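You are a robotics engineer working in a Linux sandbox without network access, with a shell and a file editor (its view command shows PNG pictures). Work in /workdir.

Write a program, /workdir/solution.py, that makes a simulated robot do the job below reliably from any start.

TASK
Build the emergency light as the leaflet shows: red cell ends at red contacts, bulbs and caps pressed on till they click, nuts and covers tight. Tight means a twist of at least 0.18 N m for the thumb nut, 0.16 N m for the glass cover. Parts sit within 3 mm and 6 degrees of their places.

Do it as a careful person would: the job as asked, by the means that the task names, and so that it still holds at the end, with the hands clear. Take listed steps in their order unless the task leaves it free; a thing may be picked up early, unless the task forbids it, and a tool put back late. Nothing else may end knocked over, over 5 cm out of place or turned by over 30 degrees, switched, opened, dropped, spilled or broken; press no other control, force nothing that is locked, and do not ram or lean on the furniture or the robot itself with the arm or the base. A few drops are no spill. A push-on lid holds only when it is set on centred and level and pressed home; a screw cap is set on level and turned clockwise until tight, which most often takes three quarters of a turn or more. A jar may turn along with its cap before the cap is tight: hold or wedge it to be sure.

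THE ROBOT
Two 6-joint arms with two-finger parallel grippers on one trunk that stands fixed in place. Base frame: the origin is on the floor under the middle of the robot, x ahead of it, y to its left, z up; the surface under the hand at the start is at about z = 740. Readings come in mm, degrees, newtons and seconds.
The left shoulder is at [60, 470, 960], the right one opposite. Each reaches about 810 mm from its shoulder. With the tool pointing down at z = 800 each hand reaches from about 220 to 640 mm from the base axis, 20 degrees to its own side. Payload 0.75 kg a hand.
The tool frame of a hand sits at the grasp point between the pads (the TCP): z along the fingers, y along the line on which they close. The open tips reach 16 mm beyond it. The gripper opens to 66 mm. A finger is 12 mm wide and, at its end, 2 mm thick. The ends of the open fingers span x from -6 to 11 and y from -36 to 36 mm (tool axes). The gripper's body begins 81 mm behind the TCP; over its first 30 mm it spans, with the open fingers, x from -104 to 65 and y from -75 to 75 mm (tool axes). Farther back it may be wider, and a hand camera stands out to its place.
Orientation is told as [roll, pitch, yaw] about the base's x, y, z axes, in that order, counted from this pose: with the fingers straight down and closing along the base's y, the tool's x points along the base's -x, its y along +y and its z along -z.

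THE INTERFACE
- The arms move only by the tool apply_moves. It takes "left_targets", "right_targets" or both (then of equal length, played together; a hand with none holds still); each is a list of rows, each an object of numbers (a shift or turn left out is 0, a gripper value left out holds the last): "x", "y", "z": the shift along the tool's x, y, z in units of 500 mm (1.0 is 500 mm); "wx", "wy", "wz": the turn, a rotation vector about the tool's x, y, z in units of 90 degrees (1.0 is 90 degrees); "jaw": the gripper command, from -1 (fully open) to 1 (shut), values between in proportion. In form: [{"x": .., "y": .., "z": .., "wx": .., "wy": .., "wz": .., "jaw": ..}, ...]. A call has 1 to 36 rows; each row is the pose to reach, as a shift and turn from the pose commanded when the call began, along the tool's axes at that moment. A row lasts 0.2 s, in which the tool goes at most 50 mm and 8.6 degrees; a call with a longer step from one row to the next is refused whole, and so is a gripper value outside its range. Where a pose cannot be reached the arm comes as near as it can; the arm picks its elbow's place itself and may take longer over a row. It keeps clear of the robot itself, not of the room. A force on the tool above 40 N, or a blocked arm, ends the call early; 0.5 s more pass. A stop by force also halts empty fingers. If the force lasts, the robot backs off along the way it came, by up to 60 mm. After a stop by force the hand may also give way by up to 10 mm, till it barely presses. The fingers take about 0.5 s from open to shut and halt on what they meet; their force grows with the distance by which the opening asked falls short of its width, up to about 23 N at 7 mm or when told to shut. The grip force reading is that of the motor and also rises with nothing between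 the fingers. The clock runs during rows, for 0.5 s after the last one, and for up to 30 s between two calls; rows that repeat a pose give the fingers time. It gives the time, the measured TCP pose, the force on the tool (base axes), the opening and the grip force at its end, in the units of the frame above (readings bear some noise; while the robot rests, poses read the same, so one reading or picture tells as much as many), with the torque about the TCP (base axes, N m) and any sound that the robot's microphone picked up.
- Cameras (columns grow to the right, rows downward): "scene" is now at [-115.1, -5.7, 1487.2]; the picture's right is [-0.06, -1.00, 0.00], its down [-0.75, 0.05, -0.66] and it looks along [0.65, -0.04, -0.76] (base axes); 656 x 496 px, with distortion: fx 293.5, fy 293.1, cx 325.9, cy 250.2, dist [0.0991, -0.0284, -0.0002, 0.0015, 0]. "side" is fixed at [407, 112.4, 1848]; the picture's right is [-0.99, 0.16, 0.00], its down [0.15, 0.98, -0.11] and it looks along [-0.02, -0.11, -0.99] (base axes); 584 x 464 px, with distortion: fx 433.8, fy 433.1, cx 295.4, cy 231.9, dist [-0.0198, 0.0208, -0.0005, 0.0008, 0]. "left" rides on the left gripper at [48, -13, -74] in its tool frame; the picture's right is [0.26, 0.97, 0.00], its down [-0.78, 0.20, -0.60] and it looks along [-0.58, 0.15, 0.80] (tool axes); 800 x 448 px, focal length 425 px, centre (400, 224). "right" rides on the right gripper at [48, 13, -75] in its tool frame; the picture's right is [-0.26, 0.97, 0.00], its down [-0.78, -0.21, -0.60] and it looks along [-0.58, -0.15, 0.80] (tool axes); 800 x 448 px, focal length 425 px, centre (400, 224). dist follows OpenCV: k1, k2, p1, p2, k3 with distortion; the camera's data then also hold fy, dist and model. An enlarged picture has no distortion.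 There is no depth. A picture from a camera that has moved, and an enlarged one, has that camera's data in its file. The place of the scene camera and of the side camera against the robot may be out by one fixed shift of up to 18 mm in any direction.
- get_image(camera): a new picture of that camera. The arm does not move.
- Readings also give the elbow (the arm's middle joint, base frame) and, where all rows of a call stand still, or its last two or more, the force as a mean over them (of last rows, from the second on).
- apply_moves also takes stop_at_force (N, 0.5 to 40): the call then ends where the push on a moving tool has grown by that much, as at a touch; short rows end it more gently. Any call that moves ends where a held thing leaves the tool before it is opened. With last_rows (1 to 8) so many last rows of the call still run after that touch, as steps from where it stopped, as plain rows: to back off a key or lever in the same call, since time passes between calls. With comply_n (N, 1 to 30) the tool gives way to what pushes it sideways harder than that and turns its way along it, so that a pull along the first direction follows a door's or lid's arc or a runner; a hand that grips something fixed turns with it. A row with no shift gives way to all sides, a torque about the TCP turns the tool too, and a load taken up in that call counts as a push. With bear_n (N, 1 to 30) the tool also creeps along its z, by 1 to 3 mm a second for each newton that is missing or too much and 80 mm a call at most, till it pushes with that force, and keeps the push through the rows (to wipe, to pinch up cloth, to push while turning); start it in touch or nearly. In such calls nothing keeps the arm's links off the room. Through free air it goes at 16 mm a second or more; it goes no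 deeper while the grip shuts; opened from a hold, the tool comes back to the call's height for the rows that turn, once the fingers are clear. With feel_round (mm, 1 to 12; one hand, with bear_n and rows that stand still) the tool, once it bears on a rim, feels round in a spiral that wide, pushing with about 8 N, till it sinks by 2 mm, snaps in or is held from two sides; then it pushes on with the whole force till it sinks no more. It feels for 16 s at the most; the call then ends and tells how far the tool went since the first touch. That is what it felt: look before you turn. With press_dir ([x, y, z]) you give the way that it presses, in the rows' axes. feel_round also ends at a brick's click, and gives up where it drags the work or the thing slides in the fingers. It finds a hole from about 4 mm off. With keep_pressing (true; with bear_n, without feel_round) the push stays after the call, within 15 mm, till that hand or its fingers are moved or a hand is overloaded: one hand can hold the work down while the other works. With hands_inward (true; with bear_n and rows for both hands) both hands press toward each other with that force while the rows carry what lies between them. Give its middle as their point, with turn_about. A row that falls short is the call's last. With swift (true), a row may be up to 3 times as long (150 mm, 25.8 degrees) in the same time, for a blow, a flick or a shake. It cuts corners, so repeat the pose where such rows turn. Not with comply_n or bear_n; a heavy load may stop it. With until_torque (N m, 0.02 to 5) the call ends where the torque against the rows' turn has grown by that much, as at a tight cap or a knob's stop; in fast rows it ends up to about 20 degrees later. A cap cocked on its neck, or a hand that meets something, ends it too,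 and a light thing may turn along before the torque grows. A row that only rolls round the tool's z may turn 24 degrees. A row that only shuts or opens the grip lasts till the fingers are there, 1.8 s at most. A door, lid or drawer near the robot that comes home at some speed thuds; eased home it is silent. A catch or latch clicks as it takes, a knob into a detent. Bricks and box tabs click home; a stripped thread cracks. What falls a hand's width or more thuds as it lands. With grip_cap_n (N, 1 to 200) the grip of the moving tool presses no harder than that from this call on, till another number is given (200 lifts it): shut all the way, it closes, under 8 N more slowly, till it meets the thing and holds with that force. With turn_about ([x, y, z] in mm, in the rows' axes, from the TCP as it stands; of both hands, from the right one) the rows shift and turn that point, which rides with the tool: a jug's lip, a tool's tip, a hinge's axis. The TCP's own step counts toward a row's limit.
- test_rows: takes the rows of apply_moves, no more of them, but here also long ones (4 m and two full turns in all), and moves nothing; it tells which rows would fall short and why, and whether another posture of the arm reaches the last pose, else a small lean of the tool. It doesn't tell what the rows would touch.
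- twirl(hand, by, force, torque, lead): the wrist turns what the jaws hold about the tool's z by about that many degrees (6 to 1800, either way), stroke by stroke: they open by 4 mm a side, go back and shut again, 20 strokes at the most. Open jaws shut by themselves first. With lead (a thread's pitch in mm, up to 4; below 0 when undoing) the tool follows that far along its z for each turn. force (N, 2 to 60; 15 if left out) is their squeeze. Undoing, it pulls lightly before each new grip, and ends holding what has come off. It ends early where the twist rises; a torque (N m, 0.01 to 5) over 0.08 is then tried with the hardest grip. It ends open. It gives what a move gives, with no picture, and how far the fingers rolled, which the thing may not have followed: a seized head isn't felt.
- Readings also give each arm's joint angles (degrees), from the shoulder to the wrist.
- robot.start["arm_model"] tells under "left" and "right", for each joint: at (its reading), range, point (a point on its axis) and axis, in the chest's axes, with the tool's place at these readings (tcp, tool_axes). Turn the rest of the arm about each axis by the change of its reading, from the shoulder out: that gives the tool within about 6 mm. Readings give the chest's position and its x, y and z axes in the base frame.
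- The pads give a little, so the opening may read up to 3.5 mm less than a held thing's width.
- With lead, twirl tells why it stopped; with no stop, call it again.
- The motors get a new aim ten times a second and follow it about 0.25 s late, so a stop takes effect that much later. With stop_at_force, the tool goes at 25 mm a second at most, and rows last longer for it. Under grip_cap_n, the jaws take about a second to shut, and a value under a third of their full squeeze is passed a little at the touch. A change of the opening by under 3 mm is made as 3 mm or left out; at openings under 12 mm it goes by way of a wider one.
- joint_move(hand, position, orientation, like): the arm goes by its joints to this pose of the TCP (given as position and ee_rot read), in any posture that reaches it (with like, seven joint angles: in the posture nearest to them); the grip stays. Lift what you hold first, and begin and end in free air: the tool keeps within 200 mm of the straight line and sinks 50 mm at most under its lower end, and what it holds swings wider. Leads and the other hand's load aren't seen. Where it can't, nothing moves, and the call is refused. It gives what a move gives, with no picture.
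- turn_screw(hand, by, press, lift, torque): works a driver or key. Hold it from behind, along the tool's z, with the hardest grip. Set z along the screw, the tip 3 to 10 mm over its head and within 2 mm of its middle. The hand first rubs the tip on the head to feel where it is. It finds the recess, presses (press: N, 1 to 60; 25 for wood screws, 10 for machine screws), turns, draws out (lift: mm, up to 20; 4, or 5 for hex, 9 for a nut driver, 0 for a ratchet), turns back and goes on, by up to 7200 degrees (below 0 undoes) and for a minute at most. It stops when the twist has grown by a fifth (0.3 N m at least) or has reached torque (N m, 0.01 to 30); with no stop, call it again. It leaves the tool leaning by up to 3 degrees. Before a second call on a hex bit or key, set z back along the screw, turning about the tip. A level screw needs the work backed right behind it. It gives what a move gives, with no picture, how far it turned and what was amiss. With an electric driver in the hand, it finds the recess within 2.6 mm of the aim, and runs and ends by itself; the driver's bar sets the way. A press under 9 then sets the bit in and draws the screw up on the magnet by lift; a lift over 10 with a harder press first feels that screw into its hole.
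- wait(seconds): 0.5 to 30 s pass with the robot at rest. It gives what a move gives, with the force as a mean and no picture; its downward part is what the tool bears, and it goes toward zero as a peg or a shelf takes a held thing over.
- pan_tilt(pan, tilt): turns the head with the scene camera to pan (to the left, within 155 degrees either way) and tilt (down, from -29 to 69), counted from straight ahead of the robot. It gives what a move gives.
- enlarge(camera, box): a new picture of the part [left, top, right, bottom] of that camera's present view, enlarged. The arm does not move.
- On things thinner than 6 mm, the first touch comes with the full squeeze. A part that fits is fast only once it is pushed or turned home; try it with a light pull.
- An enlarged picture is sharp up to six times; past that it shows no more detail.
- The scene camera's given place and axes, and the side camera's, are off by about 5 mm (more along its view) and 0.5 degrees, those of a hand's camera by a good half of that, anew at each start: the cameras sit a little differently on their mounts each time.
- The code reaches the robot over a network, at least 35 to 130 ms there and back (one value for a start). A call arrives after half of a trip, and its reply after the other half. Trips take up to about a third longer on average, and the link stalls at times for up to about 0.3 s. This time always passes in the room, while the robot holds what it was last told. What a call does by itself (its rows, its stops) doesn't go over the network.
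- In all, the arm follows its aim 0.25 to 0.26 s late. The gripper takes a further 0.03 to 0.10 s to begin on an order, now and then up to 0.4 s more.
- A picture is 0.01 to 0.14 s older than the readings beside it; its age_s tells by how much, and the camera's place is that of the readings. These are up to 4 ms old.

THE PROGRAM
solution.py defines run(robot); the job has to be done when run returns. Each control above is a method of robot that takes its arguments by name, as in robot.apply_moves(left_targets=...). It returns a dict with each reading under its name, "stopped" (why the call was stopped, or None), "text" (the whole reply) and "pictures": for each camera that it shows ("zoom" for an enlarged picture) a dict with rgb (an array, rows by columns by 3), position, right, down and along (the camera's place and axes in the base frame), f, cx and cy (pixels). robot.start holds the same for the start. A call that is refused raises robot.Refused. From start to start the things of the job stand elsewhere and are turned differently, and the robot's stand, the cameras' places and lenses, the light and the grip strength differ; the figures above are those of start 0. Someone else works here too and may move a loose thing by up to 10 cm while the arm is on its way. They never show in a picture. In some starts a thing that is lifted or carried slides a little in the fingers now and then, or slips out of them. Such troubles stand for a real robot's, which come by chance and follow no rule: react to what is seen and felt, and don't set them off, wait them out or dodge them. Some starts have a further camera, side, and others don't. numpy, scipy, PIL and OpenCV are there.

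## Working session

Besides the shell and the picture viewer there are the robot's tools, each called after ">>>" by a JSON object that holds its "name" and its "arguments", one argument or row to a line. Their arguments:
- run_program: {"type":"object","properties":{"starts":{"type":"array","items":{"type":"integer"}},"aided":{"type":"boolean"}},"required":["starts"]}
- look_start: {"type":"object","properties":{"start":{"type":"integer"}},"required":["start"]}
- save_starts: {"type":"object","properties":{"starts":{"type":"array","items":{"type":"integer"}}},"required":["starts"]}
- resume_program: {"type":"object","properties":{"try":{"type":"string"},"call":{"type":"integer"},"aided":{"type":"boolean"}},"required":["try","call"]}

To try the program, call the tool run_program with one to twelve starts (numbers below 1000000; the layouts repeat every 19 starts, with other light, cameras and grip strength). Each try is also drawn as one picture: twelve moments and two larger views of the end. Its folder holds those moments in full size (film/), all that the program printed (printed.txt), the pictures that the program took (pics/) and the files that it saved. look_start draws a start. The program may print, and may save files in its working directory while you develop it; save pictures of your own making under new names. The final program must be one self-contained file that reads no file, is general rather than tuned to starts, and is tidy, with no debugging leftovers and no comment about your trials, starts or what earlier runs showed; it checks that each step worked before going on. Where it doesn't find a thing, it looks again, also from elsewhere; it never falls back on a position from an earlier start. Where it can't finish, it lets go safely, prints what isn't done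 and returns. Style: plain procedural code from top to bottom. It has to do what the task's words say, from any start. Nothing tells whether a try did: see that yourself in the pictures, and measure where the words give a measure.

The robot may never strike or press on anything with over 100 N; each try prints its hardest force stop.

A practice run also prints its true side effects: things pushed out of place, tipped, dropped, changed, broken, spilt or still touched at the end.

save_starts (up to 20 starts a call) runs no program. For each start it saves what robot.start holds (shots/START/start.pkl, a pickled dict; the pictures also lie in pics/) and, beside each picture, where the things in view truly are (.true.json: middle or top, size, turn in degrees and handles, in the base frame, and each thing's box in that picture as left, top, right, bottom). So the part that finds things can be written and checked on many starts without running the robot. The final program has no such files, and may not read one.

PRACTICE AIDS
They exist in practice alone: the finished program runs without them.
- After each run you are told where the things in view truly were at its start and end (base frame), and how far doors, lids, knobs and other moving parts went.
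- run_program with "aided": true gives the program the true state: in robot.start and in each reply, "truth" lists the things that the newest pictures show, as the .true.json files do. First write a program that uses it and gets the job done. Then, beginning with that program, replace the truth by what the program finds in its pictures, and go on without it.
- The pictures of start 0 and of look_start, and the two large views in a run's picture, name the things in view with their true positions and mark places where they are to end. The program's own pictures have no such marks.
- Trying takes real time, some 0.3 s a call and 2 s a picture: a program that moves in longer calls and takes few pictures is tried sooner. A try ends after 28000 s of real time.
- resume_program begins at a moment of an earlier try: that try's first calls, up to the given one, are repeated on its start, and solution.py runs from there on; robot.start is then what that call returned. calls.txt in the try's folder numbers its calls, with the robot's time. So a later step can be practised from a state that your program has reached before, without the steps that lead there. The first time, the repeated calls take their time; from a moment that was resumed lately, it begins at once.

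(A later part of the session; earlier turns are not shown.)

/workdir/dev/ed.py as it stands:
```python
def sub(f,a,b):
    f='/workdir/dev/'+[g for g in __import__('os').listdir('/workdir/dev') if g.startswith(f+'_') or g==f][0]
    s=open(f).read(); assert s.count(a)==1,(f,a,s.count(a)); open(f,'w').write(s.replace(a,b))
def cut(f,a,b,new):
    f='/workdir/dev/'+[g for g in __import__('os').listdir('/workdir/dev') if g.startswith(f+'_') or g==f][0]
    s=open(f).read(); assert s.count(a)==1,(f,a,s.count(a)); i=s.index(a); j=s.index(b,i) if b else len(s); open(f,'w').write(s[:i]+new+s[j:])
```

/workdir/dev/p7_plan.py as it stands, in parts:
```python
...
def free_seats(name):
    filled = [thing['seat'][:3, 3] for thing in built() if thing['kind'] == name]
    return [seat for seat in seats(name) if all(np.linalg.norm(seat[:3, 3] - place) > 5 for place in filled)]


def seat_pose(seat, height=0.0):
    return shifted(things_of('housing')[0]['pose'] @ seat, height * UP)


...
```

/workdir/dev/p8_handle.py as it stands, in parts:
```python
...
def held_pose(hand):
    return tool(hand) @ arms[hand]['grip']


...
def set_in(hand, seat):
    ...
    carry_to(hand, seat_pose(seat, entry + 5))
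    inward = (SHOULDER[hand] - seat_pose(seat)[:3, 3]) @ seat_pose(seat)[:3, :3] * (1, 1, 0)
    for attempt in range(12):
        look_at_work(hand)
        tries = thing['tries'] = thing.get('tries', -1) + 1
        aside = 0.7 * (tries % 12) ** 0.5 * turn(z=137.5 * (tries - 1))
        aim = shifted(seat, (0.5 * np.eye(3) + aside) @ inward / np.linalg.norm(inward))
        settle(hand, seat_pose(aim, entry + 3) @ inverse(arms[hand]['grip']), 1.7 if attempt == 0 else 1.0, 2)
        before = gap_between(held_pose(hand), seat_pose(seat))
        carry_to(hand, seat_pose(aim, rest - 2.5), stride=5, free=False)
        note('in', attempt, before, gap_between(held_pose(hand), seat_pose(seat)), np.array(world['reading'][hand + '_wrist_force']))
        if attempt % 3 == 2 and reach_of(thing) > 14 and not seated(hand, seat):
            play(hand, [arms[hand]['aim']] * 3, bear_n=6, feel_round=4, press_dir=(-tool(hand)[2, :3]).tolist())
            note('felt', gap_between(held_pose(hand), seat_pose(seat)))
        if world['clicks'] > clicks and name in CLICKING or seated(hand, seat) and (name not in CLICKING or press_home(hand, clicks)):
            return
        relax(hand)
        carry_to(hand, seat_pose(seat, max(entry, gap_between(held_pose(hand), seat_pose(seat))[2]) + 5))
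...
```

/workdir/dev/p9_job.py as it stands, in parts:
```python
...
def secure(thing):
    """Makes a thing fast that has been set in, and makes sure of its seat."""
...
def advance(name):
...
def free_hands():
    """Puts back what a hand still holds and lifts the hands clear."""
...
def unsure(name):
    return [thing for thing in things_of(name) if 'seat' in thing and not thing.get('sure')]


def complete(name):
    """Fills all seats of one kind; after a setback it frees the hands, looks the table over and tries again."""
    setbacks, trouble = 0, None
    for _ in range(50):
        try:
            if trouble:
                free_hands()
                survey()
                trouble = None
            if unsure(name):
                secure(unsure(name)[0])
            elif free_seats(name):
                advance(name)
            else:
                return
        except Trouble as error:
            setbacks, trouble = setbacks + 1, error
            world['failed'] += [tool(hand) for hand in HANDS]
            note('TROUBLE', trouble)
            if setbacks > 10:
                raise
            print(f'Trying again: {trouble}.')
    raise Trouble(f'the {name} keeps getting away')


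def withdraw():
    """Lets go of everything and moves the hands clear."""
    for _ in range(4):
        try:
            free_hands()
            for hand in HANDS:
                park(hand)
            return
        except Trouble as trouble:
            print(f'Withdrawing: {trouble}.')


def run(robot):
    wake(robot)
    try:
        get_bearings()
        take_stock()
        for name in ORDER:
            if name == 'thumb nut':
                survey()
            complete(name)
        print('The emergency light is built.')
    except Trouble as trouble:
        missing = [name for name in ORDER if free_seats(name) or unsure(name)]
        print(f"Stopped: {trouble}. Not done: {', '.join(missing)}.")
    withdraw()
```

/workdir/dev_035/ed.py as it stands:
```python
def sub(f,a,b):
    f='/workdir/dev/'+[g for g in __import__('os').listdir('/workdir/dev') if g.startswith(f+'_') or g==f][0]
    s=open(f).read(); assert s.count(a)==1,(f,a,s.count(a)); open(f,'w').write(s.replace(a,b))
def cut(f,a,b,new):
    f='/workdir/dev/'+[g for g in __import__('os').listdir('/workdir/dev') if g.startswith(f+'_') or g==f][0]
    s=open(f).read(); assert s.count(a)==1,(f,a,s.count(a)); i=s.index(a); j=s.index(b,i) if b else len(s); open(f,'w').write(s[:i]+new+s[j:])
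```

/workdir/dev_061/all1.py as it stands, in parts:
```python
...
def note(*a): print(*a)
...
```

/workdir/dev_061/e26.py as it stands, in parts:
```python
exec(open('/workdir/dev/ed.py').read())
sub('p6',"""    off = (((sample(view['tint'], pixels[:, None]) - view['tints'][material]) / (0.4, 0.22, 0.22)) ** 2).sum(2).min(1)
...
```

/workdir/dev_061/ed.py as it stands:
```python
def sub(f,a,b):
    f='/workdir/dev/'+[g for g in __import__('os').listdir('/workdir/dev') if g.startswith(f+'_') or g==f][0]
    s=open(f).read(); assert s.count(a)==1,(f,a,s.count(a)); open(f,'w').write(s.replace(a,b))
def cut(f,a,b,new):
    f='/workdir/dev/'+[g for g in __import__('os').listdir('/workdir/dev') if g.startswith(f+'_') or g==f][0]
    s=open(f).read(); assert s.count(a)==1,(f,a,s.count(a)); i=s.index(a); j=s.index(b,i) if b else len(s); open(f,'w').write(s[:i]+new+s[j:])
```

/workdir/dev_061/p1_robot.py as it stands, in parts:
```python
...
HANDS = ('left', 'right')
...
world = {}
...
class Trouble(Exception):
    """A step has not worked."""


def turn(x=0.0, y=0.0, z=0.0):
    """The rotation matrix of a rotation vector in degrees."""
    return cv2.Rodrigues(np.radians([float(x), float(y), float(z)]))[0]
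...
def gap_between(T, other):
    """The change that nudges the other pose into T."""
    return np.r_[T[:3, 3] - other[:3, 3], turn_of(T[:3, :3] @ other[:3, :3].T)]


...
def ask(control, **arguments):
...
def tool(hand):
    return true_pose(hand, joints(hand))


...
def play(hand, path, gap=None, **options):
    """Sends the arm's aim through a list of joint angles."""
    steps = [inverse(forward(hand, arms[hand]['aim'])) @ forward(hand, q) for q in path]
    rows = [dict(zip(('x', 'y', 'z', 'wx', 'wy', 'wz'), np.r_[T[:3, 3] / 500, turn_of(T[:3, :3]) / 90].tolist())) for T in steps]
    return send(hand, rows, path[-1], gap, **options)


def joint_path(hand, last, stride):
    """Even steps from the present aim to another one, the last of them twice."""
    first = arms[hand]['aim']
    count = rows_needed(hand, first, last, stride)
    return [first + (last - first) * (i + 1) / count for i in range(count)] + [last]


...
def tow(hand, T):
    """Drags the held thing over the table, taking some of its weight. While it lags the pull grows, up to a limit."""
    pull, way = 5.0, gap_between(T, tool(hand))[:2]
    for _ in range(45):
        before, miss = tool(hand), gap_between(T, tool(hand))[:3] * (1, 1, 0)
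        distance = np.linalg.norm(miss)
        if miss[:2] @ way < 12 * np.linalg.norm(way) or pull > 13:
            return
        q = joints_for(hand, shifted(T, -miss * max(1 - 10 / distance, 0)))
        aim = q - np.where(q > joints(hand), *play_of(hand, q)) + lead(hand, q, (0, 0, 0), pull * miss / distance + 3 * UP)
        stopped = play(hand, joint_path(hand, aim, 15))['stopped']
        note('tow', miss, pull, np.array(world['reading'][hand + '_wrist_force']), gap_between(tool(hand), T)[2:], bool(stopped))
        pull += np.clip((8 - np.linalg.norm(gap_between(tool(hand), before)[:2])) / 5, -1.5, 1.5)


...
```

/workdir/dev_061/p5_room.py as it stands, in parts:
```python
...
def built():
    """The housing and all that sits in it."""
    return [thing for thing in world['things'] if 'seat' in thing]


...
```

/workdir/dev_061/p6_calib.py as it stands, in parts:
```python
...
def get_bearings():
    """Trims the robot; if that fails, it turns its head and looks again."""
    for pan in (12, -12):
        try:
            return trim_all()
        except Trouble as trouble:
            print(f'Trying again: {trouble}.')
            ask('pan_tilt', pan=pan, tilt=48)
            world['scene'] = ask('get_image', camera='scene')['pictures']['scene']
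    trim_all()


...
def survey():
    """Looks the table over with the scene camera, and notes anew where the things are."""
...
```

>>> {"name": "resume_program", "arguments": {
  "try": "061_start103",
  "call": 282,
  "aided": true
}}

```text
start 103: the program ran to its end; ended at 1265 s after 388 calls; force stops 0; side effects: none; picture: runs/065_start103/film.png
truly, at the start (base frame, mm): emergency light housing middle [464.0, -24.0, 770.0], turned -94.0 degrees; battery cell middle [510.0, 416.0, 749.0], turned -20.0 degrees; battery cell middle [580.0, 340.0, 749.0], turned -28.0 degrees; battery cell middle [637.0, 232.0, 749.0], turned 108.0 degrees; battery cell middle [428.0, 224.0, 754.0], turned 1.0 degrees; charger module middle [311.0, 425.0, 754.0], turned -29.0 degrees; mains terminal middle [519.0, 176.0, 749.0], turned 86.0 degrees; surge module middle [358.0, 220.0, 752.0], turned 65.0 degrees; front plate middle [265.0, 0.0, 765.0], turned -90.0 degrees; spot reflector middle [544.0, -260.0, 757.0], turned 77.0 degrees; spot reflector middle [372.0, -226.0, 757.0], turned -20.0 degrees; thumb nut middle [370.0, 154.0, 752.0], turned -72.0 degrees; spot bulb middle [298.0, -232.0, 753.0], turned -111.0 degrees; glass cover middle [458.0, -226.0, 760.0], turned -129.0 degrees; thumb nut middle [307.0, 242.0, 752.0], turned -130.0 degrees; spot bulb middle [332.0, -360.0, 753.0], turned -9.0 degrees
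truly, at the end (base frame, mm): emergency light housing middle [415.0, 21.0, 770.0], turned -111.0 degrees; battery cell middle [446.0, 102.0, 761.0], turned -21.0 degrees; battery cell middle [434.0, 71.0, 761.0], turned 159.0 degrees; charger module middle [399.0, -21.0, 766.0], turned 69.0 degrees; mains terminal middle [361.0, -47.0, 761.0], turned 69.0 degrees; surge module middle [412.0, -66.0, 764.0], turned -111.0 degrees; front plate middle [416.0, 20.0, 797.0], turned -111.0 degrees; spot reflector middle [544.0, -260.0, 757.0], turned 77.0 degrees; spot reflector middle [372.0, -226.0, 757.0], turned -20.0 degrees; thumb nut middle [462.0, 143.0, 800.0], turned -71.0 degrees; spot bulb middle [298.0, -232.0, 753.0], turned -111.0 degrees; glass cover middle [458.0, -226.0, 760.0], turned -129.0 degrees; thumb nut middle [368.0, -100.0, 800.0], turned -17.0 degrees; spot bulb middle [332.0, -360.0, 753.0], turned -9.0 degrees; glass cover middle [457.0, -435.0, 760.0], turned 148.0 degrees; button cap middle [244.0, -256.0, 748.0], turned -93.0 degrees
Trying again: the thumb nut has turned in the fingers.
```

```bash
cd /workdir; cat runs/065_start103/notes.txt | grep -v ' sight \|work 0.[7-9]\|route\|stroke\|misfits\|survey' | cut -c1-190 | head -90
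```

```text
284 t475 hover thumb nut 0.91 [0.6 0.5 0.4 -0.0 0.0 -0.0]
288 t480 closed 25.10 25.60 [-0.9 0.1 -0.7 0.1 0.2 -0.0] 23.10
293 t487 TRUTH (([370.0 154.0 752.0] 0) ([360.0 287.0 753.0] 90))
300 t490 LOOSE 1
302 t499 hover thumb nut 0.87 [0.7 0.0 -0.1 0.0 0.0 -0.0]
305 t503 closed 24.50 25.60 [-0.7 1.0 -1.4 0.1 -0.0 -0.2] 23.30
311 t511 TRUTH (([357.0 235.0 752.0] 180) ([360.0 287.0 753.0] 90))
328 t539 rounds (20.41 0.58) (20.15 0.56)
328 t539 examined thumb nut [356.4 234.0 762.0] 0.58 [374.7 287.6 752.5] 89.99
338 t590 rounds (28.30 0.69) (28.10 0.69)
338 t590 examined thumb nut [350.4 230.8 770.0] 0.69 [359.3 235.1 764.4] 179.97
338 t590 ===== thumb nut left relay 12.98 88.00 [374.7 287.6] [344.0 339.6] [22.3 20.5 128.7 1.0 31.8 -101.0]
340 t626 hover thumb nut 0.68 [-0.4 -0.0 0.6 -0.0 0.0 1.6]
344 t630 closed 24.60 25.60 [-0.4 -0.5 -0.3 0.2 -0.0 -0.3] 22.80
346 t632 in hand 0.78 [0.4 0.0 -1.1 0.0 0.8 0.4] 24.60 12 0.00 0
350 t638 down [-1.1 1.2 1.7 -0.1 0.2 0.3]
366 t672 rounds (26.92 0.60) (27.00 0.61)
366 t672 examined thumb nut [348.9 351.2 764.4] 0.61 [342.2 340.1 752.7] 90.01
366 t672 ===== thumb nut left relay 17.22 128.00 [359.3 235.1] [314.0 169.6] [65.4 43.1 94.7 -35.5 70.2 -35.5]
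371 t714 hover thumb nut 0.74 [3.7 0.3 2.0 0.0 0.0 -0.0]
374 t718 closed 24.40 25.60 [-0.2 0.0 0.1 -0.0 -0.0 -0.0] 23.30
376 t719 in hand 0.78 [-0.4 0.1 3.2 0.1 -0.6 -0.2] 24.40 28 0.00 0
382 t728 down [-0.2 0.5 0.5 0.0 -0.2 0.1]
398 t757 rounds (29.04 0.61) (29.16 0.61)
398 t757 examined thumb nut [319.8 180.5 763.4] 0.61 [313.7 170.3 752.6] 90.02
398 t757 ===== thumb nut left relay 3.80 40.00 [342.2 340.1] [310.0 370.0] [20.6 38.6 106.4 0.4 75.5 3.6]
400 t794 hover thumb nut 0.82 [-0.6 -0.9 0.2 -0.0 0.0 -0.8]
404 t799 closed 24.60 25.60 [-0.3 -0.7 -1.0 -0.2 0.2 -0.0] 23.50
406 t800 in hand 0.85 [1.2 -0.1 -2.5 -0.0 0.2 -0.0] 24.60 4 0.00 0
411 t808 down [0.9 0.6 1.7 0.0 -0.1 0.2]
414 t812 ===== thumb nut left relay 4.22 40.00 [313.7 170.3] [300.0 270.0] [33.4 42.7 97.1 8.5 79.8 12.2]
417 t823 hover thumb nut 0.85 [0.3 0.7 1.1 -0.0 0.0 -0.8]
421 t828 closed 24.60 25.60 [1.1 -0.2 -0.3 -0.1 -0.0 -0.2] 22.80
423 t829 in hand 0.80 [0.3 -0.3 0.7 -0.1 -0.3 -0.1] 24.60 4 0.00 0
429 t838 down [0.8 0.1 0.9 -0.1 0.1 -0.1]
432 t842 ===== thumb nut left  1.11 0.00 [300.8 270.1] [464.0 144.5] [39.9 43.3 72.2 -2.8 65.2 5.3]
434 t845 hover thumb nut 0.87 [0.2 0.3 0.0 0.0 0.0 -0.0]
437 t848 closed 24.40 25.60 [-0.0 0.5 0.2 0.0 -0.1 0.1] 23.40
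439 t850 in hand 0.88 [0.2 -0.1 -0.5 0.2 0.6 -0.0] 24.40 4 0.00 0
445 t856 in 0 [-0.3 -0.5 13.6 0.1 -0.0 -0.1] [2.2 -2.4 11.3 -0.5 -0.7 -0.1] [1.6 -1.8 10.0]
448 t859 in hand 0.80 [2.9 -0.2 -1.6 0.1 8.7 -0.0] 24.40 24 0.52 2
448 t859 TROUBLE the thumb nut has turned in the fingers
453 t866 down [1.9 -0.5 0.3 -0.4 -0.7 0.4]
472 t896 rounds (20.78 0.66) (20.91 0.66)
472 t896 examined thumb nut [302.9 269.4 762.0] 0.66 [303.9 269.9 739.3] 0.00
472 t896 ===== thumb nut left  2.95 0.00 [303.9 269.9] [464.9 143.6] [39.9 43.5 71.8 -2.8 65.5 -24.8]
474 t922 hover thumb nut 0.92 [-0.5 -0.1 2.0 0.0 0.0 -0.0]
481 t930 closed 24.50 25.60 [-0.6 0.4 -1.1 0.3 0.1 0.1] 22.90
483 t931 in hand 0.87 [-0.8 -0.2 1.1 0.1 0.7 -0.0] 24.50 4 0.00 0
488 t936 in 0 [-0.3 1.0 17.0 0.1 0.0 -0.2] [0.9 0.4 9.8 -0.2 -0.1 -0.1] [-4.1 2.8 10.2]
491 t939 in hand 0.85 [0.7 0.3 -0.5 0.1 0.5 -0.0] 24.50 4 0.69 1
494 t943 in 1 [0.4 -0.1 16.2 -0.3 -0.2 0.0] [-0.2 0.9 5.9 -0.3 -0.1 -0.0] [0.1 -1.5 10.2]
554 t1060 twists [0.0 13.7 19.0 28.0 29.3] 24.60
557 t1064 ===== thumb nut left relay 5.65 0.00 [309.2 370.7] [310.0 -10.0] [63.3 53.0 63.2 -2.8 64.4 33.2]
559 t1068 hover thumb nut 0.87 [0.8 -0.1 0.1 0.0 0.0 -0.0]
562 t1072 closed 25.10 25.60 [-0.8 -0.1 -0.6 0.1 0.5 0.4] 23.50
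564 t1073 in hand 0.89 [-0.2 -0.2 -0.2 0.0 0.5 -0.0] 25.10 4 0.00 0
570 t1081 down [1.3 0.6 -0.0 -0.2 -0.2 -0.2]
573 t1085 ===== thumb nut right  1.34 0.00 [311.3 -9.4] [377.9 -101.3] [49.9 38.0 82.3 -1.8 60.8 7.1]
580 t1102 hover thumb nut 0.83 [-0.0 0.2 0.1 0.0 0.0 -0.0]
583 t1105 closed 24.40 25.60 [-0.4 -1.3 -1.6 -0.3 0.2 -0.2] 23.00
585 t1107 in hand 0.85 [0.3 0.2 -0.1 0.2 0.6 -0.0] 24.40 4 0.00 0
589 t1111 in hand 0.79 [-0.2 0.1 0.4 -0.2 0.5 0.0] 24.40 4 0.68 0
594 t1116 in 0 [-0.9 -0.1 14.8 0.0 -0.0 -0.1] [-0.4 0.8 6.2 -0.0 0.0 -0.2] [-6.7 -8.3 10.1]
665 t1254 twists [0.0 4.7 9.0 12.3 22.0 24.3 35.3] 24.60
670 t1265 END
```

```bash
cd /workdir && cat dev/p2*.py dev/p4*.py
```

```text
# ---------------------------------------------------------------- fitting shapes to pictures

# Materials, with their usual colours on a face that looks up and on one that looks sideways.
TABLE, ORANGE, FLOOR, BLACK, RED, GREEN, BLUE, STEEL, BRASS, WHITE, YELLOW, GLASS, MIRROR, SHADE, HIDDEN = range(15)
COLOURS = np.array([
    [(75, 130, 175), (60, 105, 145)], [(225, 165, 55), (150, 98, 30)], [(175, 175, 172), (120, 120, 118)],
    [(42, 42, 42), (24, 24, 26)], [(205, 48, 42), (150, 32, 28)], [(45, 155, 68), (40, 115, 65)],
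    [(48, 72, 175), (22, 38, 105)], [(200, 200, 205), (120, 115, 110)], [(225, 185, 70), (105, 95, 30)],
    [(215, 215, 210), (150, 152, 152)], [(215, 195, 50), (150, 135, 35)], [(75, 88, 85), (60, 70, 68)],
    [(70, 115, 160), (70, 115, 160)], [(40, 50, 60), (40, 55, 72)], [(30, 30, 30), (30, 30, 30)]], np.float32)


def box(material, x, y, z0, z1, half_x, half_y):
    return (0, x, y, z0, z1, half_x, half_y, material)


def tube(material, x, y, z0, z1, outer, inner=0.0):
    return (1, x, y, z0, z1, outer, inner, material)


def features(rgb):
    """Brightness and two hues, such that exposure shifts only the first."""
    c = np.log(np.asarray(rgb, np.float32) + 14)
    return np.stack([c.mean(-1) * 0.8, c[..., 0] - c[..., 1], c[..., 1] - c[..., 2]], -1)


def table_gain(rgb):
    """How bright a picture is, and how it is tinged, judged by the blue table top."""
    small = rgb[::4, ::4].reshape(-1, 3).astype(float) + 1
    red, green, blue = small.T
    table = small[(blue > 70) & (blue > 1.12 * green) & (green > 1.2 * red) & (blue < 1.75 * green) & (green < 2.6 * red)]
    if len(table) < 150:
        return np.ones(3)
    gain = np.median(table[table[:, 1] >= np.percentile(table[:, 1], 30)], 0) / COLOURS[TABLE, 0]
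    return gain[1] * (gain / gain[1]) ** 0.5


def make_view(rgb, T, f, centre, gain=None):
    """A picture with its camera and the tints that the materials have in its light."""
    gain = table_gain(rgb) if gain is None else gain
    return dict(T=T, f=f, c=np.array(centre, float), rgb=rgb, tint=features(rgb), gain=gain,
                tints=features(np.minimum(COLOURS * gain, 252)), blind=[], margin=5, plain=0.0)


def project(view, points):
    local = carry(inverse(view['T']), points)
    return local[..., :2] / np.maximum(local[..., 2:], 1.0) * view['f'] + view['c']


def rays(view, pixels):
    flat = (np.asarray(pixels, float) - view['c']) / view['f']
    return np.concatenate([flat, np.ones(flat.shape[:-1] + (1,))], -1) @ view['T'][:3, :3].T


def on_level(view, pixels, z):
    """The points at height z that the pixels show."""
    D, eye = rays(view, pixels), view['T'][:3, 3]
    return eye + D * (z - eye[2]) / np.minimum(D[..., 2:], -0.05)


def cast(view, things, pixels):
    """What the given pixels show of things = [(solids, pose)]: depth, material, side face or not, thing."""
    D0 = rays(view, pixels)
    depth = np.full(len(D0), np.inf)
    material, side, owner = np.full(len(D0), TABLE), np.zeros(len(D0), int), np.full(len(D0), -1)
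    for number, (solids, T) in enumerate(things):
        eye, D = carry(inverse(T), view['T'][:3, 3]), D0 @ T[:3, :3] + 1e-12
        flat = D[:, 0] ** 2 + D[:, 1] ** 2
        for is_round, x, y, z0, z1, a, b, stuff in solids:
            ox, oy = eye[0] - x, eye[1] - y
            ta, tb = (z0 - eye[2]) / D[:, 2], (z1 - eye[2]) / D[:, 2]
            cap_in, cap_out = np.minimum(ta, tb), np.maximum(ta, tb)
            if is_round:
                mid = -(ox * D[:, 0] + oy * D[:, 1]) / flat
                miss = ox * ox + oy * oy - mid * mid * flat
                half = np.sqrt(np.maximum(a * a - miss, 0) / flat)
                wall_in, wall_out = mid - half, mid + half
            else:
                cx, cy = -ox / D[:, 0], -oy / D[:, 1]
                hx, hy = a / np.abs(D[:, 0]), b / np.abs(D[:, 1])
                wall_in, wall_out = np.maximum(cx - hx, cy - hy), np.minimum(cx + hx, cy + hy)
            t, out = np.maximum(cap_in, wall_in), np.minimum(cap_out, wall_out)
            if is_round and b > 0:
                half = np.sqrt(np.maximum(b * b - miss, 0) / flat)
                t = np.where(np.abs(t - mid) < half, mid + half, t)
            hit = (t < out) & (t > 0) & (t < depth)
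            depth[hit], material[hit], owner[hit] = t[hit], int(stuff), number
            side[hit] = t[hit] > cap_in[hit]
    for hull in view['blind']:
        edge = np.roll(hull, -1, 0) - hull
        offset = pixels[:, None, :] - hull
        inside = (edge[:, 0] * offset[..., 1] - edge[:, 1] * offset[..., 0] > -view['margin'] * np.linalg.norm(edge, axis=1)).all(1)
        material[inside] = HIDDEN
    height, width = view['tint'].shape[:2]
    material[(pixels < 2).any(1) | (pixels[:, 0] > width - 3) | (pixels[:, 1] > height - 3)] = HIDDEN
    return depth, material, side, owner


def outline(solids, eye, step):
    """Points on the edges and round silhouettes of the solids, with their tangents."""
    points, tangents, recipe = [], [], []
    def line(a, b, k):
        a, b = np.array(a, float), np.array(b, float)
        n = int(np.linalg.norm(b - a) / step + 0.6)
        if n:
            points.append(a + np.outer((np.arange(n) + 0.5) / n, b - a))
            tangents.append(np.tile((b - a) / np.linalg.norm(b - a), (n, 1)))
            recipe.append(np.full(n, k))
    for k, (is_round, x, y, z0, z1, a, b, _) in enumerate(solids):
        levels = (z0, z1) if z1 - z0 > 0.3 else (z1,)
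        if is_round:
            for radius in (a, b) if b > 0 else (a,):
                n = max(10, int(6.3 * radius / step))
                c, s = np.cos(np.arange(n) * 2 * np.pi / n), np.sin(np.arange(n) * 2 * np.pi / n)
                for z in levels:
                    points.append(np.c_[x + radius * c, y + radius * s, np.full(n, z)])
                    tangents.append(np.c_[-s, c, np.zeros(n)])
                    recipe.append(np.full(n, k))
            away = np.hypot(eye[0] - x, eye[1] - y)
            for sign in (-1, 1) if away > a else ():
                angle = np.arctan2(eye[1] - y, eye[0] - x) + sign * np.arccos(a / away)
                px, py = x + a * np.cos(angle), y + a * np.sin(angle)
                line((px, py, z0), (px, py, z1), k)
        else:
            corners = [(x - a, y - b), (x + a, y - b), (x + a, y + b), (x - a, y + b)]
            for first, second in zip(corners, corners[1:] + corners[:1]):
                line(first + (z0,), first + (z1,), k)
                for z in levels:
                    line(first + (z,), second + (z,), k)
    return np.concatenate(points), np.concatenate(tangents), np.concatenate(recipe)


def visible_edges(view, solids, T, others, spacing=6.0):
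    """The edge points of a thing that the view shows, their normals in the picture and the colours on their two sides."""
    eye = carry(inverse(T), view['T'][:3, 3])
    points, tangents, recipe = outline(solids, eye, spacing * np.linalg.norm(eye) / view['f'])
    pixels = project(view, carry(T, points))
    keep = ((pixels > 0) & (pixels < view['tint'].shape[1::-1])).all(1)
    points, tangents, pixels, recipe = points[keep], tangents[keep], pixels[keep], recipe[keep]
    along = project(view, carry(T, points + 0.1 * tangents)) - pixels
    normals = along[:, ::-1] * (1, -1) / (np.linalg.norm(along, axis=1)[:, None] + 1e-9)
    probes = np.concatenate([pixels + d * normals for d in (-0.15, 0.15, -2.0, 2.0)])
    depth, material, side, _ = (a.reshape(4, -1) for a in cast(view, [(solids, T)] + list(others), probes))
    own = carry(inverse(view['T']), carry(T, points))[:, 2]
    slack = 1.0 + 3.5 * solids[recipe, 0] * np.abs(tangents[:, 2])
    keep = (np.abs(depth[:2] - own).min(0) < slack) & (depth[:2].min(0) > own - slack) & (material != HIDDEN).all(0)
    keep &= (material[0] != material[1]) & (material[:2] == material[2:]).all(0)
    keep &= np.linalg.norm(along, axis=1) > 0.03 * view['f'] / own
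    return points[keep], normals[keep], view['tints'][material[2], side[2]][keep], view['tints'][material[3], side[3]][keep], recipe[keep]


def sample(image, pixels):
    return cv2.remap(image, pixels.astype(np.float32), None, cv2.INTER_LINEAR, borderMode=cv2.BORDER_REPLICATE)


def edge_strength(before, after, tint_a, tint_b):
    """From 0 to 1: how much the colours on two sides of a place look like the edge between two tints.

    Shadows and glints upset brightness, so a clear change of hue counts by itself too.
    """
    best = 0
    for weight in np.float32([(1, 1, 1), (0.12, 1, 1)]):
        wanted, step = (tint_b - tint_a) * weight, (after - before) * weight
        size = np.maximum(np.linalg.norm(wanted, axis=-1), 0.25)
        rise = np.maximum((step * wanted).sum(-1), 0) / size
        best = np.maximum(best, np.tanh(rise / size * 1.6) * (rise / (np.linalg.norm(step, axis=-1) + 0.03)) ** 2)
    stray = (((before - tint_a) * (0.5, 1, 1)) ** 2 + ((after - tint_b) * (0.5, 1, 1)) ** 2).sum(-1)
    return best * np.exp(-stray * 0.9)


def find_edges(view, pixels, normals, tint_a, tint_b, reach):
    """Looks across each expected edge for the real one; gives its offset in pixels and its strength."""
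    offsets = np.arange(-reach - 3, reach + 3.1, 0.5)
    along = normals[:, None, ::-1] * (1, -1)
    line = pixels[:, None] + normals[:, None] * offsets[:, None]
    strip = sum(sample(view['rgb'], line + d * along).astype(np.float32) for d in (-1.2, 0, 1.2)) / 3
    tint = features(strip)
    strength = edge_strength(tint[:, :-8], tint[:, 8:], tint_a[:, None], tint_b[:, None])
    strength = np.maximum(strength, view['plain'] * np.tanh(((tint[:, 8:] - tint[:, :-8]) ** 2).sum(-1) / 0.1))
    slope = np.linalg.norm(strip[:, 6:-2] - strip[:, 2:-6], axis=-1)
    offsets = offsets[4:-4]
    peak = (slope[:, 1:-1] >= slope[:, :-2]) & (slope[:, 1:-1] > slope[:, 2:])
    score = peak * strength[:, 1:-1] * np.exp(-0.5 * (offsets[1:-1] / (1.3 * reach)) ** 2)
    row, best = np.arange(len(pixels)), score.argmax(1) + 1
    low, top, high = slope[row, best - 1], slope[row, best], slope[row, best + 1]
    shift = np.clip(0.5 * (high - low) / np.maximum(2 * top - low - high, 1e-6), -0.5, 0.5)
    return offsets[best] + 0.5 * shift, strength[row, best] * peak[row, best - 1]


def shift_search(view, solids, T, others, reach, stride, most=200):
    """Slides the expected edges over the picture, up to reach pixels; gives the best match and the pose for it."""
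    points, normals, tint_a, tint_b, _ = visible_edges(view, solids, T, others, 4.0)
    if len(points) < 8:
        return 0.0, T
    pick = np.linspace(0, len(points) - 1, min(len(points), most)).astype(int)
    pixels, gap = project(view, carry(T, points[pick])), normals[pick] * (0.8 + 0.6 * stride)
    line = np.arange(-reach, reach + 0.1, stride)
    shifts = np.stack(np.meshgrid(line, line), -1).reshape(-1, 1, 2)
    before, after = sample(view['tint'], pixels - gap + shifts), sample(view['tint'], pixels + gap + shifts)
    score = edge_strength(before, after, tint_a[pick], tint_b[pick]).mean(1)
    middle = carry(T, points[pick].mean(0))
    moved = on_level(view, project(view, middle) + shifts[score.argmax(), 0], middle[2])
    return float(score.max()), shifted(T, moved - middle)


def fit(views, solids, T, others=(), spread=(20, 20, 20, 5, 5, 5), reaches=(12, 6, 3), prior=None, spacing=5.0):
    """Moves a shape till its edges lie on those in the views; gives the pose, the share of edges found and how well they fix it."""
    prior, spread = T if prior is None else prior, np.array(spread, float)
    for reach in reaches:
        found = []
        for view in views:
            points, normals, tint_a, tint_b, _ = visible_edges(view, solids, T, others, spacing)
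            if len(points):
                pixels = project(view, carry(T, points))
                offset, strength = find_edges(view, pixels, normals, tint_a, tint_b, reach)
                found.append((view, points, normals, (pixels * normals).sum(1) + offset, strength))
        if sum(len(f[1]) for f in found) < 12:
            return prior, 0.0, np.zeros((6, 6))
        strength = np.concatenate([f[4] for f in found])

        def misfit(pose):
            return np.concatenate([(project(v, carry(pose, p)) * n).sum(1) - at for v, p, n, at, _ in found])
        for scale in np.geomspace(reach * 0.6, max(0.7, reach * 0.15), 5):
            miss = misfit(T)
            J = np.stack([(misfit(nudged(T, 0.01 * e)) - miss) / 0.01 for e in np.eye(6)], 1)
            weight = strength / (1 + (miss / scale) ** 2) ** 2 / (3 * scale) ** 2
            firmness = J.T * weight @ J
            T = nudged(T, -np.linalg.solve(firmness + np.diag(spread ** -2), J.T * weight @ miss + gap_between(T, prior) / spread ** 2))
    return T, float(np.sum((np.abs(misfit(T)) < 1.5) & (strength > 0.15)) / (len(strength) + 4)), firmness


# ---------------------------------------------------------------- finding things

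PLATFORM_X, PLATFORM_Z, STAND_Z = 172.0, 833.0, 12.0


def plan_view(views, low, high):
    """The views of one camera as one picture that looks straight down, with a pixel for each millimetre of the table."""
    eye = views[0]['T'][:3, 3]
    T, f = frame(np.diag([1.0, -1.0, -1.0]), eye), eye[2] - TABLE_Z
    nearest = max(low[0], eye[0] + (PLATFORM_X + 3 - eye[0]) * f / max(eye[2] - PLATFORM_Z, 1) if eye[0] < PLATFORM_X else PLATFORM_X)
    x, y = np.meshgrid(np.arange(int(min(nearest, high[0] - 40)), int(high[0])), np.arange(int(high[1]), int(low[1]), -1))
    ground = np.stack([x, y, np.full(x.shape, TABLE_Z)], -1)
    rgb, seen = np.zeros(x.shape + (3,), np.uint8), np.zeros(x.shape, bool)
    gain = np.median([view['gain'] for view in views], 0)
    for view in views:
        clear = np.ones(view['rgb'].shape[:2], np.uint8)
        for hull in view['blind']:
            cv2.fillConvexPoly(clear, hull.astype(np.int32), 0)
        pixels = project(view, ground).astype(np.float32)
        inside = cv2.remap(cv2.erode(clear, np.ones((9, 9)), borderValue=0), pixels, None, cv2.INTER_NEAREST) > 0
        rgb[inside & ~seen] = sample(cv2.blur(view['rgb'], (2, 2) if view['f'] > 1.8 * f else (1, 1)), pixels)[inside & ~seen]
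        seen |= inside
    plan = make_view(rgb, T, f, (eye[0] - x[0, 0], y[0, 0] - eye[1]), gain=gain)
    return dict(plan, seen=seen, rough=True)


def likeness(plan, materials):
    """From 0 to 1 for each pixel: how much it looks like one of the materials."""
    best = 0
    for tint in plan['tints'][list(materials)].reshape(-1, 3):
        off = cv2.transform((plan['tint'] - tint) ** 2, np.float32([[1 / 0.4 ** 2, 1 / 0.22 ** 2, 1 / 0.22 ** 2]]))
        best = np.maximum(best, 1 / (1 + off * off / 4))
    return best * plan['seen']


def bare_table(plan):
    """The pixels that show the table top, in light or in shade."""
    off = plan['tint'] - plan['tints'][TABLE, 0]
    return plan['seen'] & (off[..., 0] > -0.75) & (off[..., 0] < 0.35) & (np.abs(off[..., 1]) < 0.2) & (np.abs(off[..., 2]) < 0.15)


def table_top(plan):
    """The pixels within the table's edges, as far as they show."""
    bare = cv2.morphologyEx(bare_table(plan).astype(np.uint8), cv2.MORPH_OPEN, np.ones((21, 21)), borderValue=0)
    return cv2.fillConvexPoly(np.zeros_like(bare), cv2.convexHull(cv2.findNonZero(bare)), 1) > 0 if bare.any() else bare > 0


def body(thing, rough=False):
    kind = KINDS[thing['kind']]
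    return kind['rough' if rough else 'solids'], thing['pose'] @ kind['model']


def rim_points(thing):
    solids, T = body(thing)
    return carry(T, outline(solids, (0, 0, 0), 3)[0])


def reach_of(thing):
    return float(np.hypot(*KINDS[thing['kind']]['half'])) if KINDS[thing['kind']]['fold'] else KINDS[thing['kind']]['half'][0]


def neighbours(thing, things):
    """The shapes of the things that are near enough to hide this one or to lie behind it."""
    return [body(other) for other in things if other is not thing
            and np.linalg.norm(other['pose'][:2, 3] - thing['pose'][:2, 3]) < reach_of(other) + reach_of(thing) + 45]


def refit(views, thing, things, spread, reaches, **options):
    """Fits a thing to the views; gives its pose and the share of its edges that were found."""
    T, quality, _ = fit(views, *body(thing, 'rough' in views[0]), neighbours(thing, things), spread, reaches, **options)
    return T @ inverse(KINDS[thing['kind']]['model']), quality


def covered(plan, things):
    """The pixels that the things take up."""
    mask = np.zeros(plan['seen'].shape, np.uint8)
    for thing in things:
        (a, b), height = KINDS[thing['kind']]['half'], KINDS[thing['kind']]['height']
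        hulls = [[(x, y, z) for x in (-a, a) for y in (-b, b) for z in (0, height)]]
        if a > 100:
            hulls = [[(x, y, z) for x in (-c, c) for y in (-d, d) for z in (0, height)] for c, d in ((115, 60), (142, 12))]
        elif not KINDS[thing['kind']]['fold']:
            hulls = [[(a * np.cos(t), a * np.sin(t), z) for t in np.arange(0, 6.3, 0.5) for z in (0, height)]]
        for hull in hulls:
            cv2.fillConvexPoly(mask, cv2.convexHull(project(plan, carry(thing['pose'], hull)).round().astype(np.int32)), 1)
    return mask > 0


def detect(plan, name, known, foot=None):
    """Candidates of one kind in a plan view, best first: patches of its colours whose edges fit its shape."""
    kind = KINDS[name]
    narrow, wide, large = min(kind['half']), max(kind['half']), max(kind['half']) > 100
    bare = bare_table(plan)
    own = likeness(plan, kind['keys']) * (table_top(plan) & ~bare) * (cv2.dilate(covered(plan, known).astype(np.uint8), np.ones((3, 3))) == 0)
    spot = min(0.55 * narrow + 0.15 * wide, 35)
    density, surround = (cv2.GaussianBlur(own.astype(np.float32), (0, 0), width, borderType=cv2.BORDER_CONSTANT) for width in (spot, min(2.5 * spot, 80)))
    table = cv2.blur(bare.astype(np.float32), (int(2.6 * wide + 30),) * 2)
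    promise = (density - 0.8 * surround) * np.minimum(table + 0.1, 0.6)
    peaks = (promise >= cv2.dilate(promise, np.ones((int(1.5 * narrow) | 1,) * 2))) & (density > 0.15) & (table > 0.12)
    rows, columns = np.nonzero(peaks)
    order = np.argsort(-promise[peaks])[:3 if large else kind['count'] + 5]
    foot = foot or TABLE_Z + {'front plate': STAND_Z, 'cell': 2}.get(name, 0)
    found = []
    for pixel in np.c_[columns, rows][order]:
        x, y, _ = on_level(plan, pixel, foot + (1.0 if name == 'reflector' else 0.6) * kind['height'])
        guesses = [dict(kind=name, pose=level(x, y, foot, yaw)) for yaw in np.arange(0, kind['fold'] or 1, 10 if large else 15)]
        others = neighbours(guesses[0], known)
        tries = [shift_search(plan, *body(guess, True), others, *((72, 6.0, 140) if large else (12 + 0.25 * wide, 2.0, 70))) for guess in guesses]
        fits = []
        for _, T in sorted(tries, key=lambda t: -t[0])[:4 if large else 3]:
            thing = dict(kind=name, pose=T @ inverse(kind['model']))
            thing['pose'], thing['score'] = refit([plan], thing, known, (30, 30, 30, 0.3, 0.3, 8) if large else (9, 9, 0.5, 0.3, 0.3, 8),
                                                  (10, 7, 5, 3) if large else (4, 3), spacing=4.0 if large else 2.5)
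            fits.append(thing)
        found.append(max(fits, key=lambda thing: thing['score']))
    return sorted(found, key=lambda thing: -thing['score'])


def overlap(thing, other):
    """Whether two things would stand in each other."""
    for a, b in ((thing, other), (other, thing)):
        inside = np.abs(carry(inverse(b['pose']), a['pose'][:3, 3])[:2]) - KINDS[b['kind']]['half']
        if inside.max() < 0.6 * min(KINDS[a['kind']]['half']) and not (min(KINDS[b['kind']]['half']) > 50 and inside[0] > -25):
            return True
    return False


def standing(thing):
    """A candidate's score, less a share for each time that a hand has looked for it there in vain."""
    return thing['score'] - 0.2 * sum(miss['kind'] == thing['kind'] and overlap(miss, thing) for miss in world['misses'])


def recognise(plan, names, known):
    """The things of these kinds that a plan view shows besides the known ones: the surest are taken first."""
    found = []
    for group in [['front plate'], ['housing'], ['glass cover', 'cell', 'bulb', 'mains terminal', 'surge module'],
                  ['charger module', 'thumb nut', 'green cap', 'red cap', 'reflector']]:
        wanted = [name for name in group if name in names and sum(thing['kind'] == name for thing in known) < KINDS[name]['count']]
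        candidates = [thing for name in wanted for thing in detect(plan, name, known + found)]
        for thing in sorted(candidates, key=standing, reverse=True):
            room = KINDS[thing['kind']]['count'] - sum(other['kind'] == thing['kind'] for other in known + found)
            if room > 0 and standing(thing) > 0.5 and not any(overlap(thing, other) for other in known + found):
                found.append(thing)
    return found


def scene_views():
    """Enlarged pictures of the scene camera that together cover the table."""
    camera = world['scene']
    corners = carry(inverse(camera_pose(camera)), [(x, y, TABLE_Z) for x in (175, 500, 830) for y in (-620, 0, 720)])
    lens = np.array([[camera['f'], 0, camera['cx']], [0, camera['f'], camera['cy']], [0, 0, 1]])
    pixels = cv2.projectPoints(corners, np.zeros(3), np.zeros(3), lens, np.array(camera.get('dist', np.zeros(5))))[0][:, 0]
    size = np.array(camera['rgb'].shape[1::-1])
    low, high = np.maximum(pixels.min(0), 0), np.minimum(pixels.max(0), size)
    tiles = np.ceil((high - low) / (0.72 * camera['f'])).astype(int)
    views = []
    for tile in np.ndindex(*tiles):
        corner = low + (high - low) * tile / tiles
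        area = np.r_[np.maximum(corner - 3, 0), np.minimum(corner + (high - low) / tiles + 3, size)]
        picture = ask('enlarge', camera='scene', box=area.tolist())['pictures']['zoom']
        views.append(make_view(picture['rgb'], shifted(camera_pose(picture), world['scene_shift']), picture['f'], (picture['cx'] - 0.5, picture['cy'] - 0.5)))
    return views


def hand_view(hand):
    picture = ask('get_image', camera=hand)['pictures'][hand]
    view = make_view(picture['rgb'], tool(hand) @ camera_mount(hand), picture['f'], (picture['cx'] - 0.5, picture['cy'] - 0.5))
    view['blind'] = finger_outlines(view, tool(hand), opening(hand))
    return view
```

```bash
cd /workdir && cat > dev/strip.py <<'E'
"""Builds the final file from the parts: drops note() lines, then reports what is left unused."""
import ast, glob, re, sys
src = ''.join(open(f).read() for f in sorted(glob.glob('/workdir/dev/p[0-9]_*.py')))
lines = [l for l in src.split('\n') if not re.match(r'\s*note\(', l) and not l.endswith('# dev')]
out = '\n'.join(lines)
assert 'note(' not in out
tree = ast.parse(out)
loads = {n.id for n in ast.walk(tree) if isinstance(n, ast.Name) and isinstance(n.ctx, ast.Load)}
for n in tree.body:
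    names = [n.name] if isinstance(n, (ast.FunctionDef, ast.ClassDef)) else [m.id for t in getattr(n, 'targets', []) for m in ast.walk(t) if isinstance(m, ast.Name)]
    for name in names:
        if name not in loads and name != 'run': print('unused global', name)
    if isinstance(n, ast.FunctionDef):
        st = {m.id for m in ast.walk(n) if isinstance(m, ast.Name) and isinstance(m.ctx, ast.Store)} | {a.arg for m in ast.walk(n) if isinstance(m, ast.arguments) for a in m.args}
        ld = {m.id for m in ast.walk(n) if isinstance(m, ast.Name) and isinstance(m.ctx, ast.Load)}
        if st - ld - {'_'}: print('unused in', n.name, st - ld - {'_'})
import builtins
stores = {n.id for n in ast.walk(tree) if isinstance(n, ast.Name) and isinstance(n.ctx, ast.Store)} | {n.name for n in ast.walk(tree) if isinstance(n, (ast.FunctionDef, ast.ClassDef, ast.ExceptHandler))} | {a.arg for a in ast.walk(tree) if isinstance(a, ast.arg)} | {(a.asname or a.name) for a in ast.walk(tree) if isinstance(a, ast.alias)}
print('undefined', loads - stores - set(dir(builtins)))
print(len(lines), 'lines; longest', sorted(map(len, lines))[-5:], 'over 140:', sum(len(l) > 140 for l in lines), 'over 130:', sum(len(l) > 130 for l in lines), 'over 120:', sum(len(l) > 120 for l in lines))
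open(sys.argv[1] if len(sys.argv) > 1 else '/workdir/final.py', 'w').write(out)
E
python dev/strip.py; grep -n "\.get(\|\['[a-z_]*'\]" final.py | grep -o "'[a-z_]*'" | sort | uniq -c | sort -n | head -40
```

```text
unused in tow {'stopped'}
unused in set_in {'before'}
undefined set()
2226 lines; longest [154, 154, 158, 160, 161] over 140: 30 over 130: 88 over 120: 161
      1 '_ee_rot'
      1 '_finger_gap'
      1 '_position'
      1 '_torque'
      1 'along'
      1 'bear_n'
      1 'dist'
      1 'down'
      1 'enlarge'
      1 'gain'
      1 'heard'
      1 'high'
      1 'low'
      1 'margin'
      1 'mount'
      1 'plain'
      1 'position'
      1 'reflector'
      1 'right'
      1 'rough'
      1 'snap'
      1 'table'
      1 'text'
      1 'wait'
      1 'xyz'
      1 'zoom'
      2 'bare'
      2 'bulb'
      2 'c'
      2 'cap'
      2 'failed'
      2 'gap'
      2 'get_image'
      2 'imprint'
      2 'q'
      2 'relay'
      2 'relayed'
      2 'robot'
      2 'scene_shift'
      2 'slides'
```

```bash
cd /workdir && python - <<'E'
exec(open('/workdir/dev/ed.py').read())
sub('p1','''        stopped = play(hand, joint_path(hand, aim, 15))['stopped']
        note('tow', miss, pull, np.array(world['reading'][hand + '_wrist_force']), gap_between(tool(hand), T)[2:], bool(stopped))
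''','''        play(hand, joint_path(hand, aim, 15))
        note('tow', miss, pull, np.array(world['reading'][hand + '_wrist_force']), gap_between(tool(hand), T)[2:], bool(world['reading']['stopped']))
''')
sub('p8','''        before = gap_between(held_pose(hand), seat_pose(seat))
''','''        before = gap_between(held_pose(hand), seat_pose(seat))  # dev
''')
sub('p1','''    """A step has not worked."""
''','''    """A step has not worked."""


SETBACKS = (Trouble, ValueError, IndexError, cv2.error)  # a picture that shows next to nothing can also break a fit
''')
sub('p6','''        except Trouble as trouble:
            print(f'Trying again: {trouble}.')
            ask('pan_tilt\'''','''        except SETBACKS as trouble:
            print(f'Trying again: {trouble}.')
            ask('pan_tilt\'''')
cut('p9','def complete(name):','def withdraw():','''def complete(name):
    """Fills all seats of one kind. After a setback, and once the plate is on, it frees the hands and looks the table over anew."""
    setbacks, stale = 0, name == 'thumb nut'
    for _ in range(50):
        try:
            if stale:
                free_hands()
                survey()
                stale = False
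            if unsure(name):
                secure(unsure(name)[0])
            elif free_seats(name):
                advance(name)
            else:
                return
        except SETBACKS as trouble:
            setbacks, stale = setbacks + 1, True
            world['failed'] += [tool(hand) for hand in HANDS]
            note('TROUBLE', trouble, '' if isinstance(trouble, Trouble) else __import__('traceback').format_exc())
            if setbacks > 10:
                raise
            print(f'Trying again: {trouble}.')
    raise Trouble(f'the {name} keeps getting away')


''')
sub('p9','''        except Trouble as trouble:
            print(f'Withdrawing''','''        except SETBACKS as trouble:
            print(f'Withdrawing''')
sub('p9','''            if name == 'thumb nut':
                survey()
            complete(name)
        print('The emergency light is built.')
    except Trouble as trouble:''','''            complete(name)
        print('The emergency light is built.')
    except SETBACKS as trouble:''')
E
tail -62 dev/p9_job.py | head -30; python dev/strip.py; awk 'length>130{print FILENAME":"FNR": "$0}' dev/p[0-9]_*.py | grep -v ' note(' | grep '"""\|: *#' | cut -c5-
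```

```text
            release(hand)
            if seated_still:
                move_work(levelled(support()['pose'], TABLE_Z + support()['seat'][2, 3]))
            else:
                forget(thing)
        elif tool(hand)[2, 3] < 880:
            rise(hand)


def unsure(name):
    return [thing for thing in things_of(name) if 'seat' in thing and not thing.get('sure')]


def complete(name):
    """Fills all seats of one kind. After a setback, and once the plate is on, it frees the hands and looks the table over anew."""
    setbacks, stale = 0, name == 'thumb nut'
    for _ in range(50):
        try:
            if stale:
                free_hands()
                survey()
                stale = False
            if unsure(name):
                secure(unsure(name)[0])
            elif free_seats(name):
                advance(name)
            else:
                return
        except SETBACKS as trouble:
            setbacks, stale = setbacks + 1, True
undefined set()
2226 lines; longest [154, 154, 158, 160, 161] over 140: 30 over 130: 89 over 120: 162
p2_vision.py:209:     """Moves a shape till its edges lie on those in the views; gives the pose, the share of edges found and how well they fix it."""
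p5_room.py:26:     """Notes the heights of what stands on the table besides the things of the job: low racks, the sloping leaflet and steep boxes."""
p5_room.py:46:     """How high the room is built up under the points; a tall thing counts where the scene camera has it in line with the point."""
p6_calib.py:149:     """Searches a view for the support, turned about a point and shifted by up to so many pixels; gives its pose and the share of edges."""
p6_calib.py:221:     """Puts the noted pose of a cover right if its ribs, which belong round the glass, show at the other end; tells whether they did."""
p6_calib.py:293:     """Fits a thing to the views from many attitudes, each with a point of its axis at a place; gives evidence, score and pose of the best fit."""
p6_calib.py:369:     """Looks the table over with the hands' cameras, first where the scene camera shows least of it; gives the plan views of each stop."""
p6_calib.py:391:     """Looks for a missing thing: where the scene camera shows its colours, and then with the hands' cameras all over the table."""
p7_plan.py:239:     """For each shift of the housing: how badly the hands would then reach the free seats, the next ones above all, and how it would hem in the parts."""
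p7_plan.py:271:     """The best way to slide the housing towards the hands. Unless that is urgent, it has to gain much, and the hand has to pull."""
p7_plan.py:291:     """A move that makes room for a kind of thing: of a part that hems it in, of the housing, or of a part that blocks the housing."""
p8_handle.py:17:     """Fits a thing that stands so many millimetres beside and above its noted place, at most; gives its pose and the share of edges found."""
p8_handle.py:70:     """Fits the held thing to a view of the hand's camera, and notes how it sits in the fingers; it may have slid or swung in them.
p8_handle.py:134:     """Lowers the open fingers past a pose, the farther the softer the arm is there; gives by how much the ground lies above the height z."""
p8_handle.py:174:     """Looks at a thing from close by and closes the fingers on it. Gives False if it lies so differently that a new plan is due."""
p8_handle.py:328:     """One stroke down the thread, slow near its end. It ends where the twist grows: at the thread's end, or at a jam, which is undone."""
p9_job.py:60:     """Makes sure that all things of a kind are found. One that has fitted the survey badly may be toppled, and gets a closer look."""
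p9_job.py:118:     """Fills all seats of one kind. After a setback, and once the plate is on, it frees the hands and looks the table over anew."""
```

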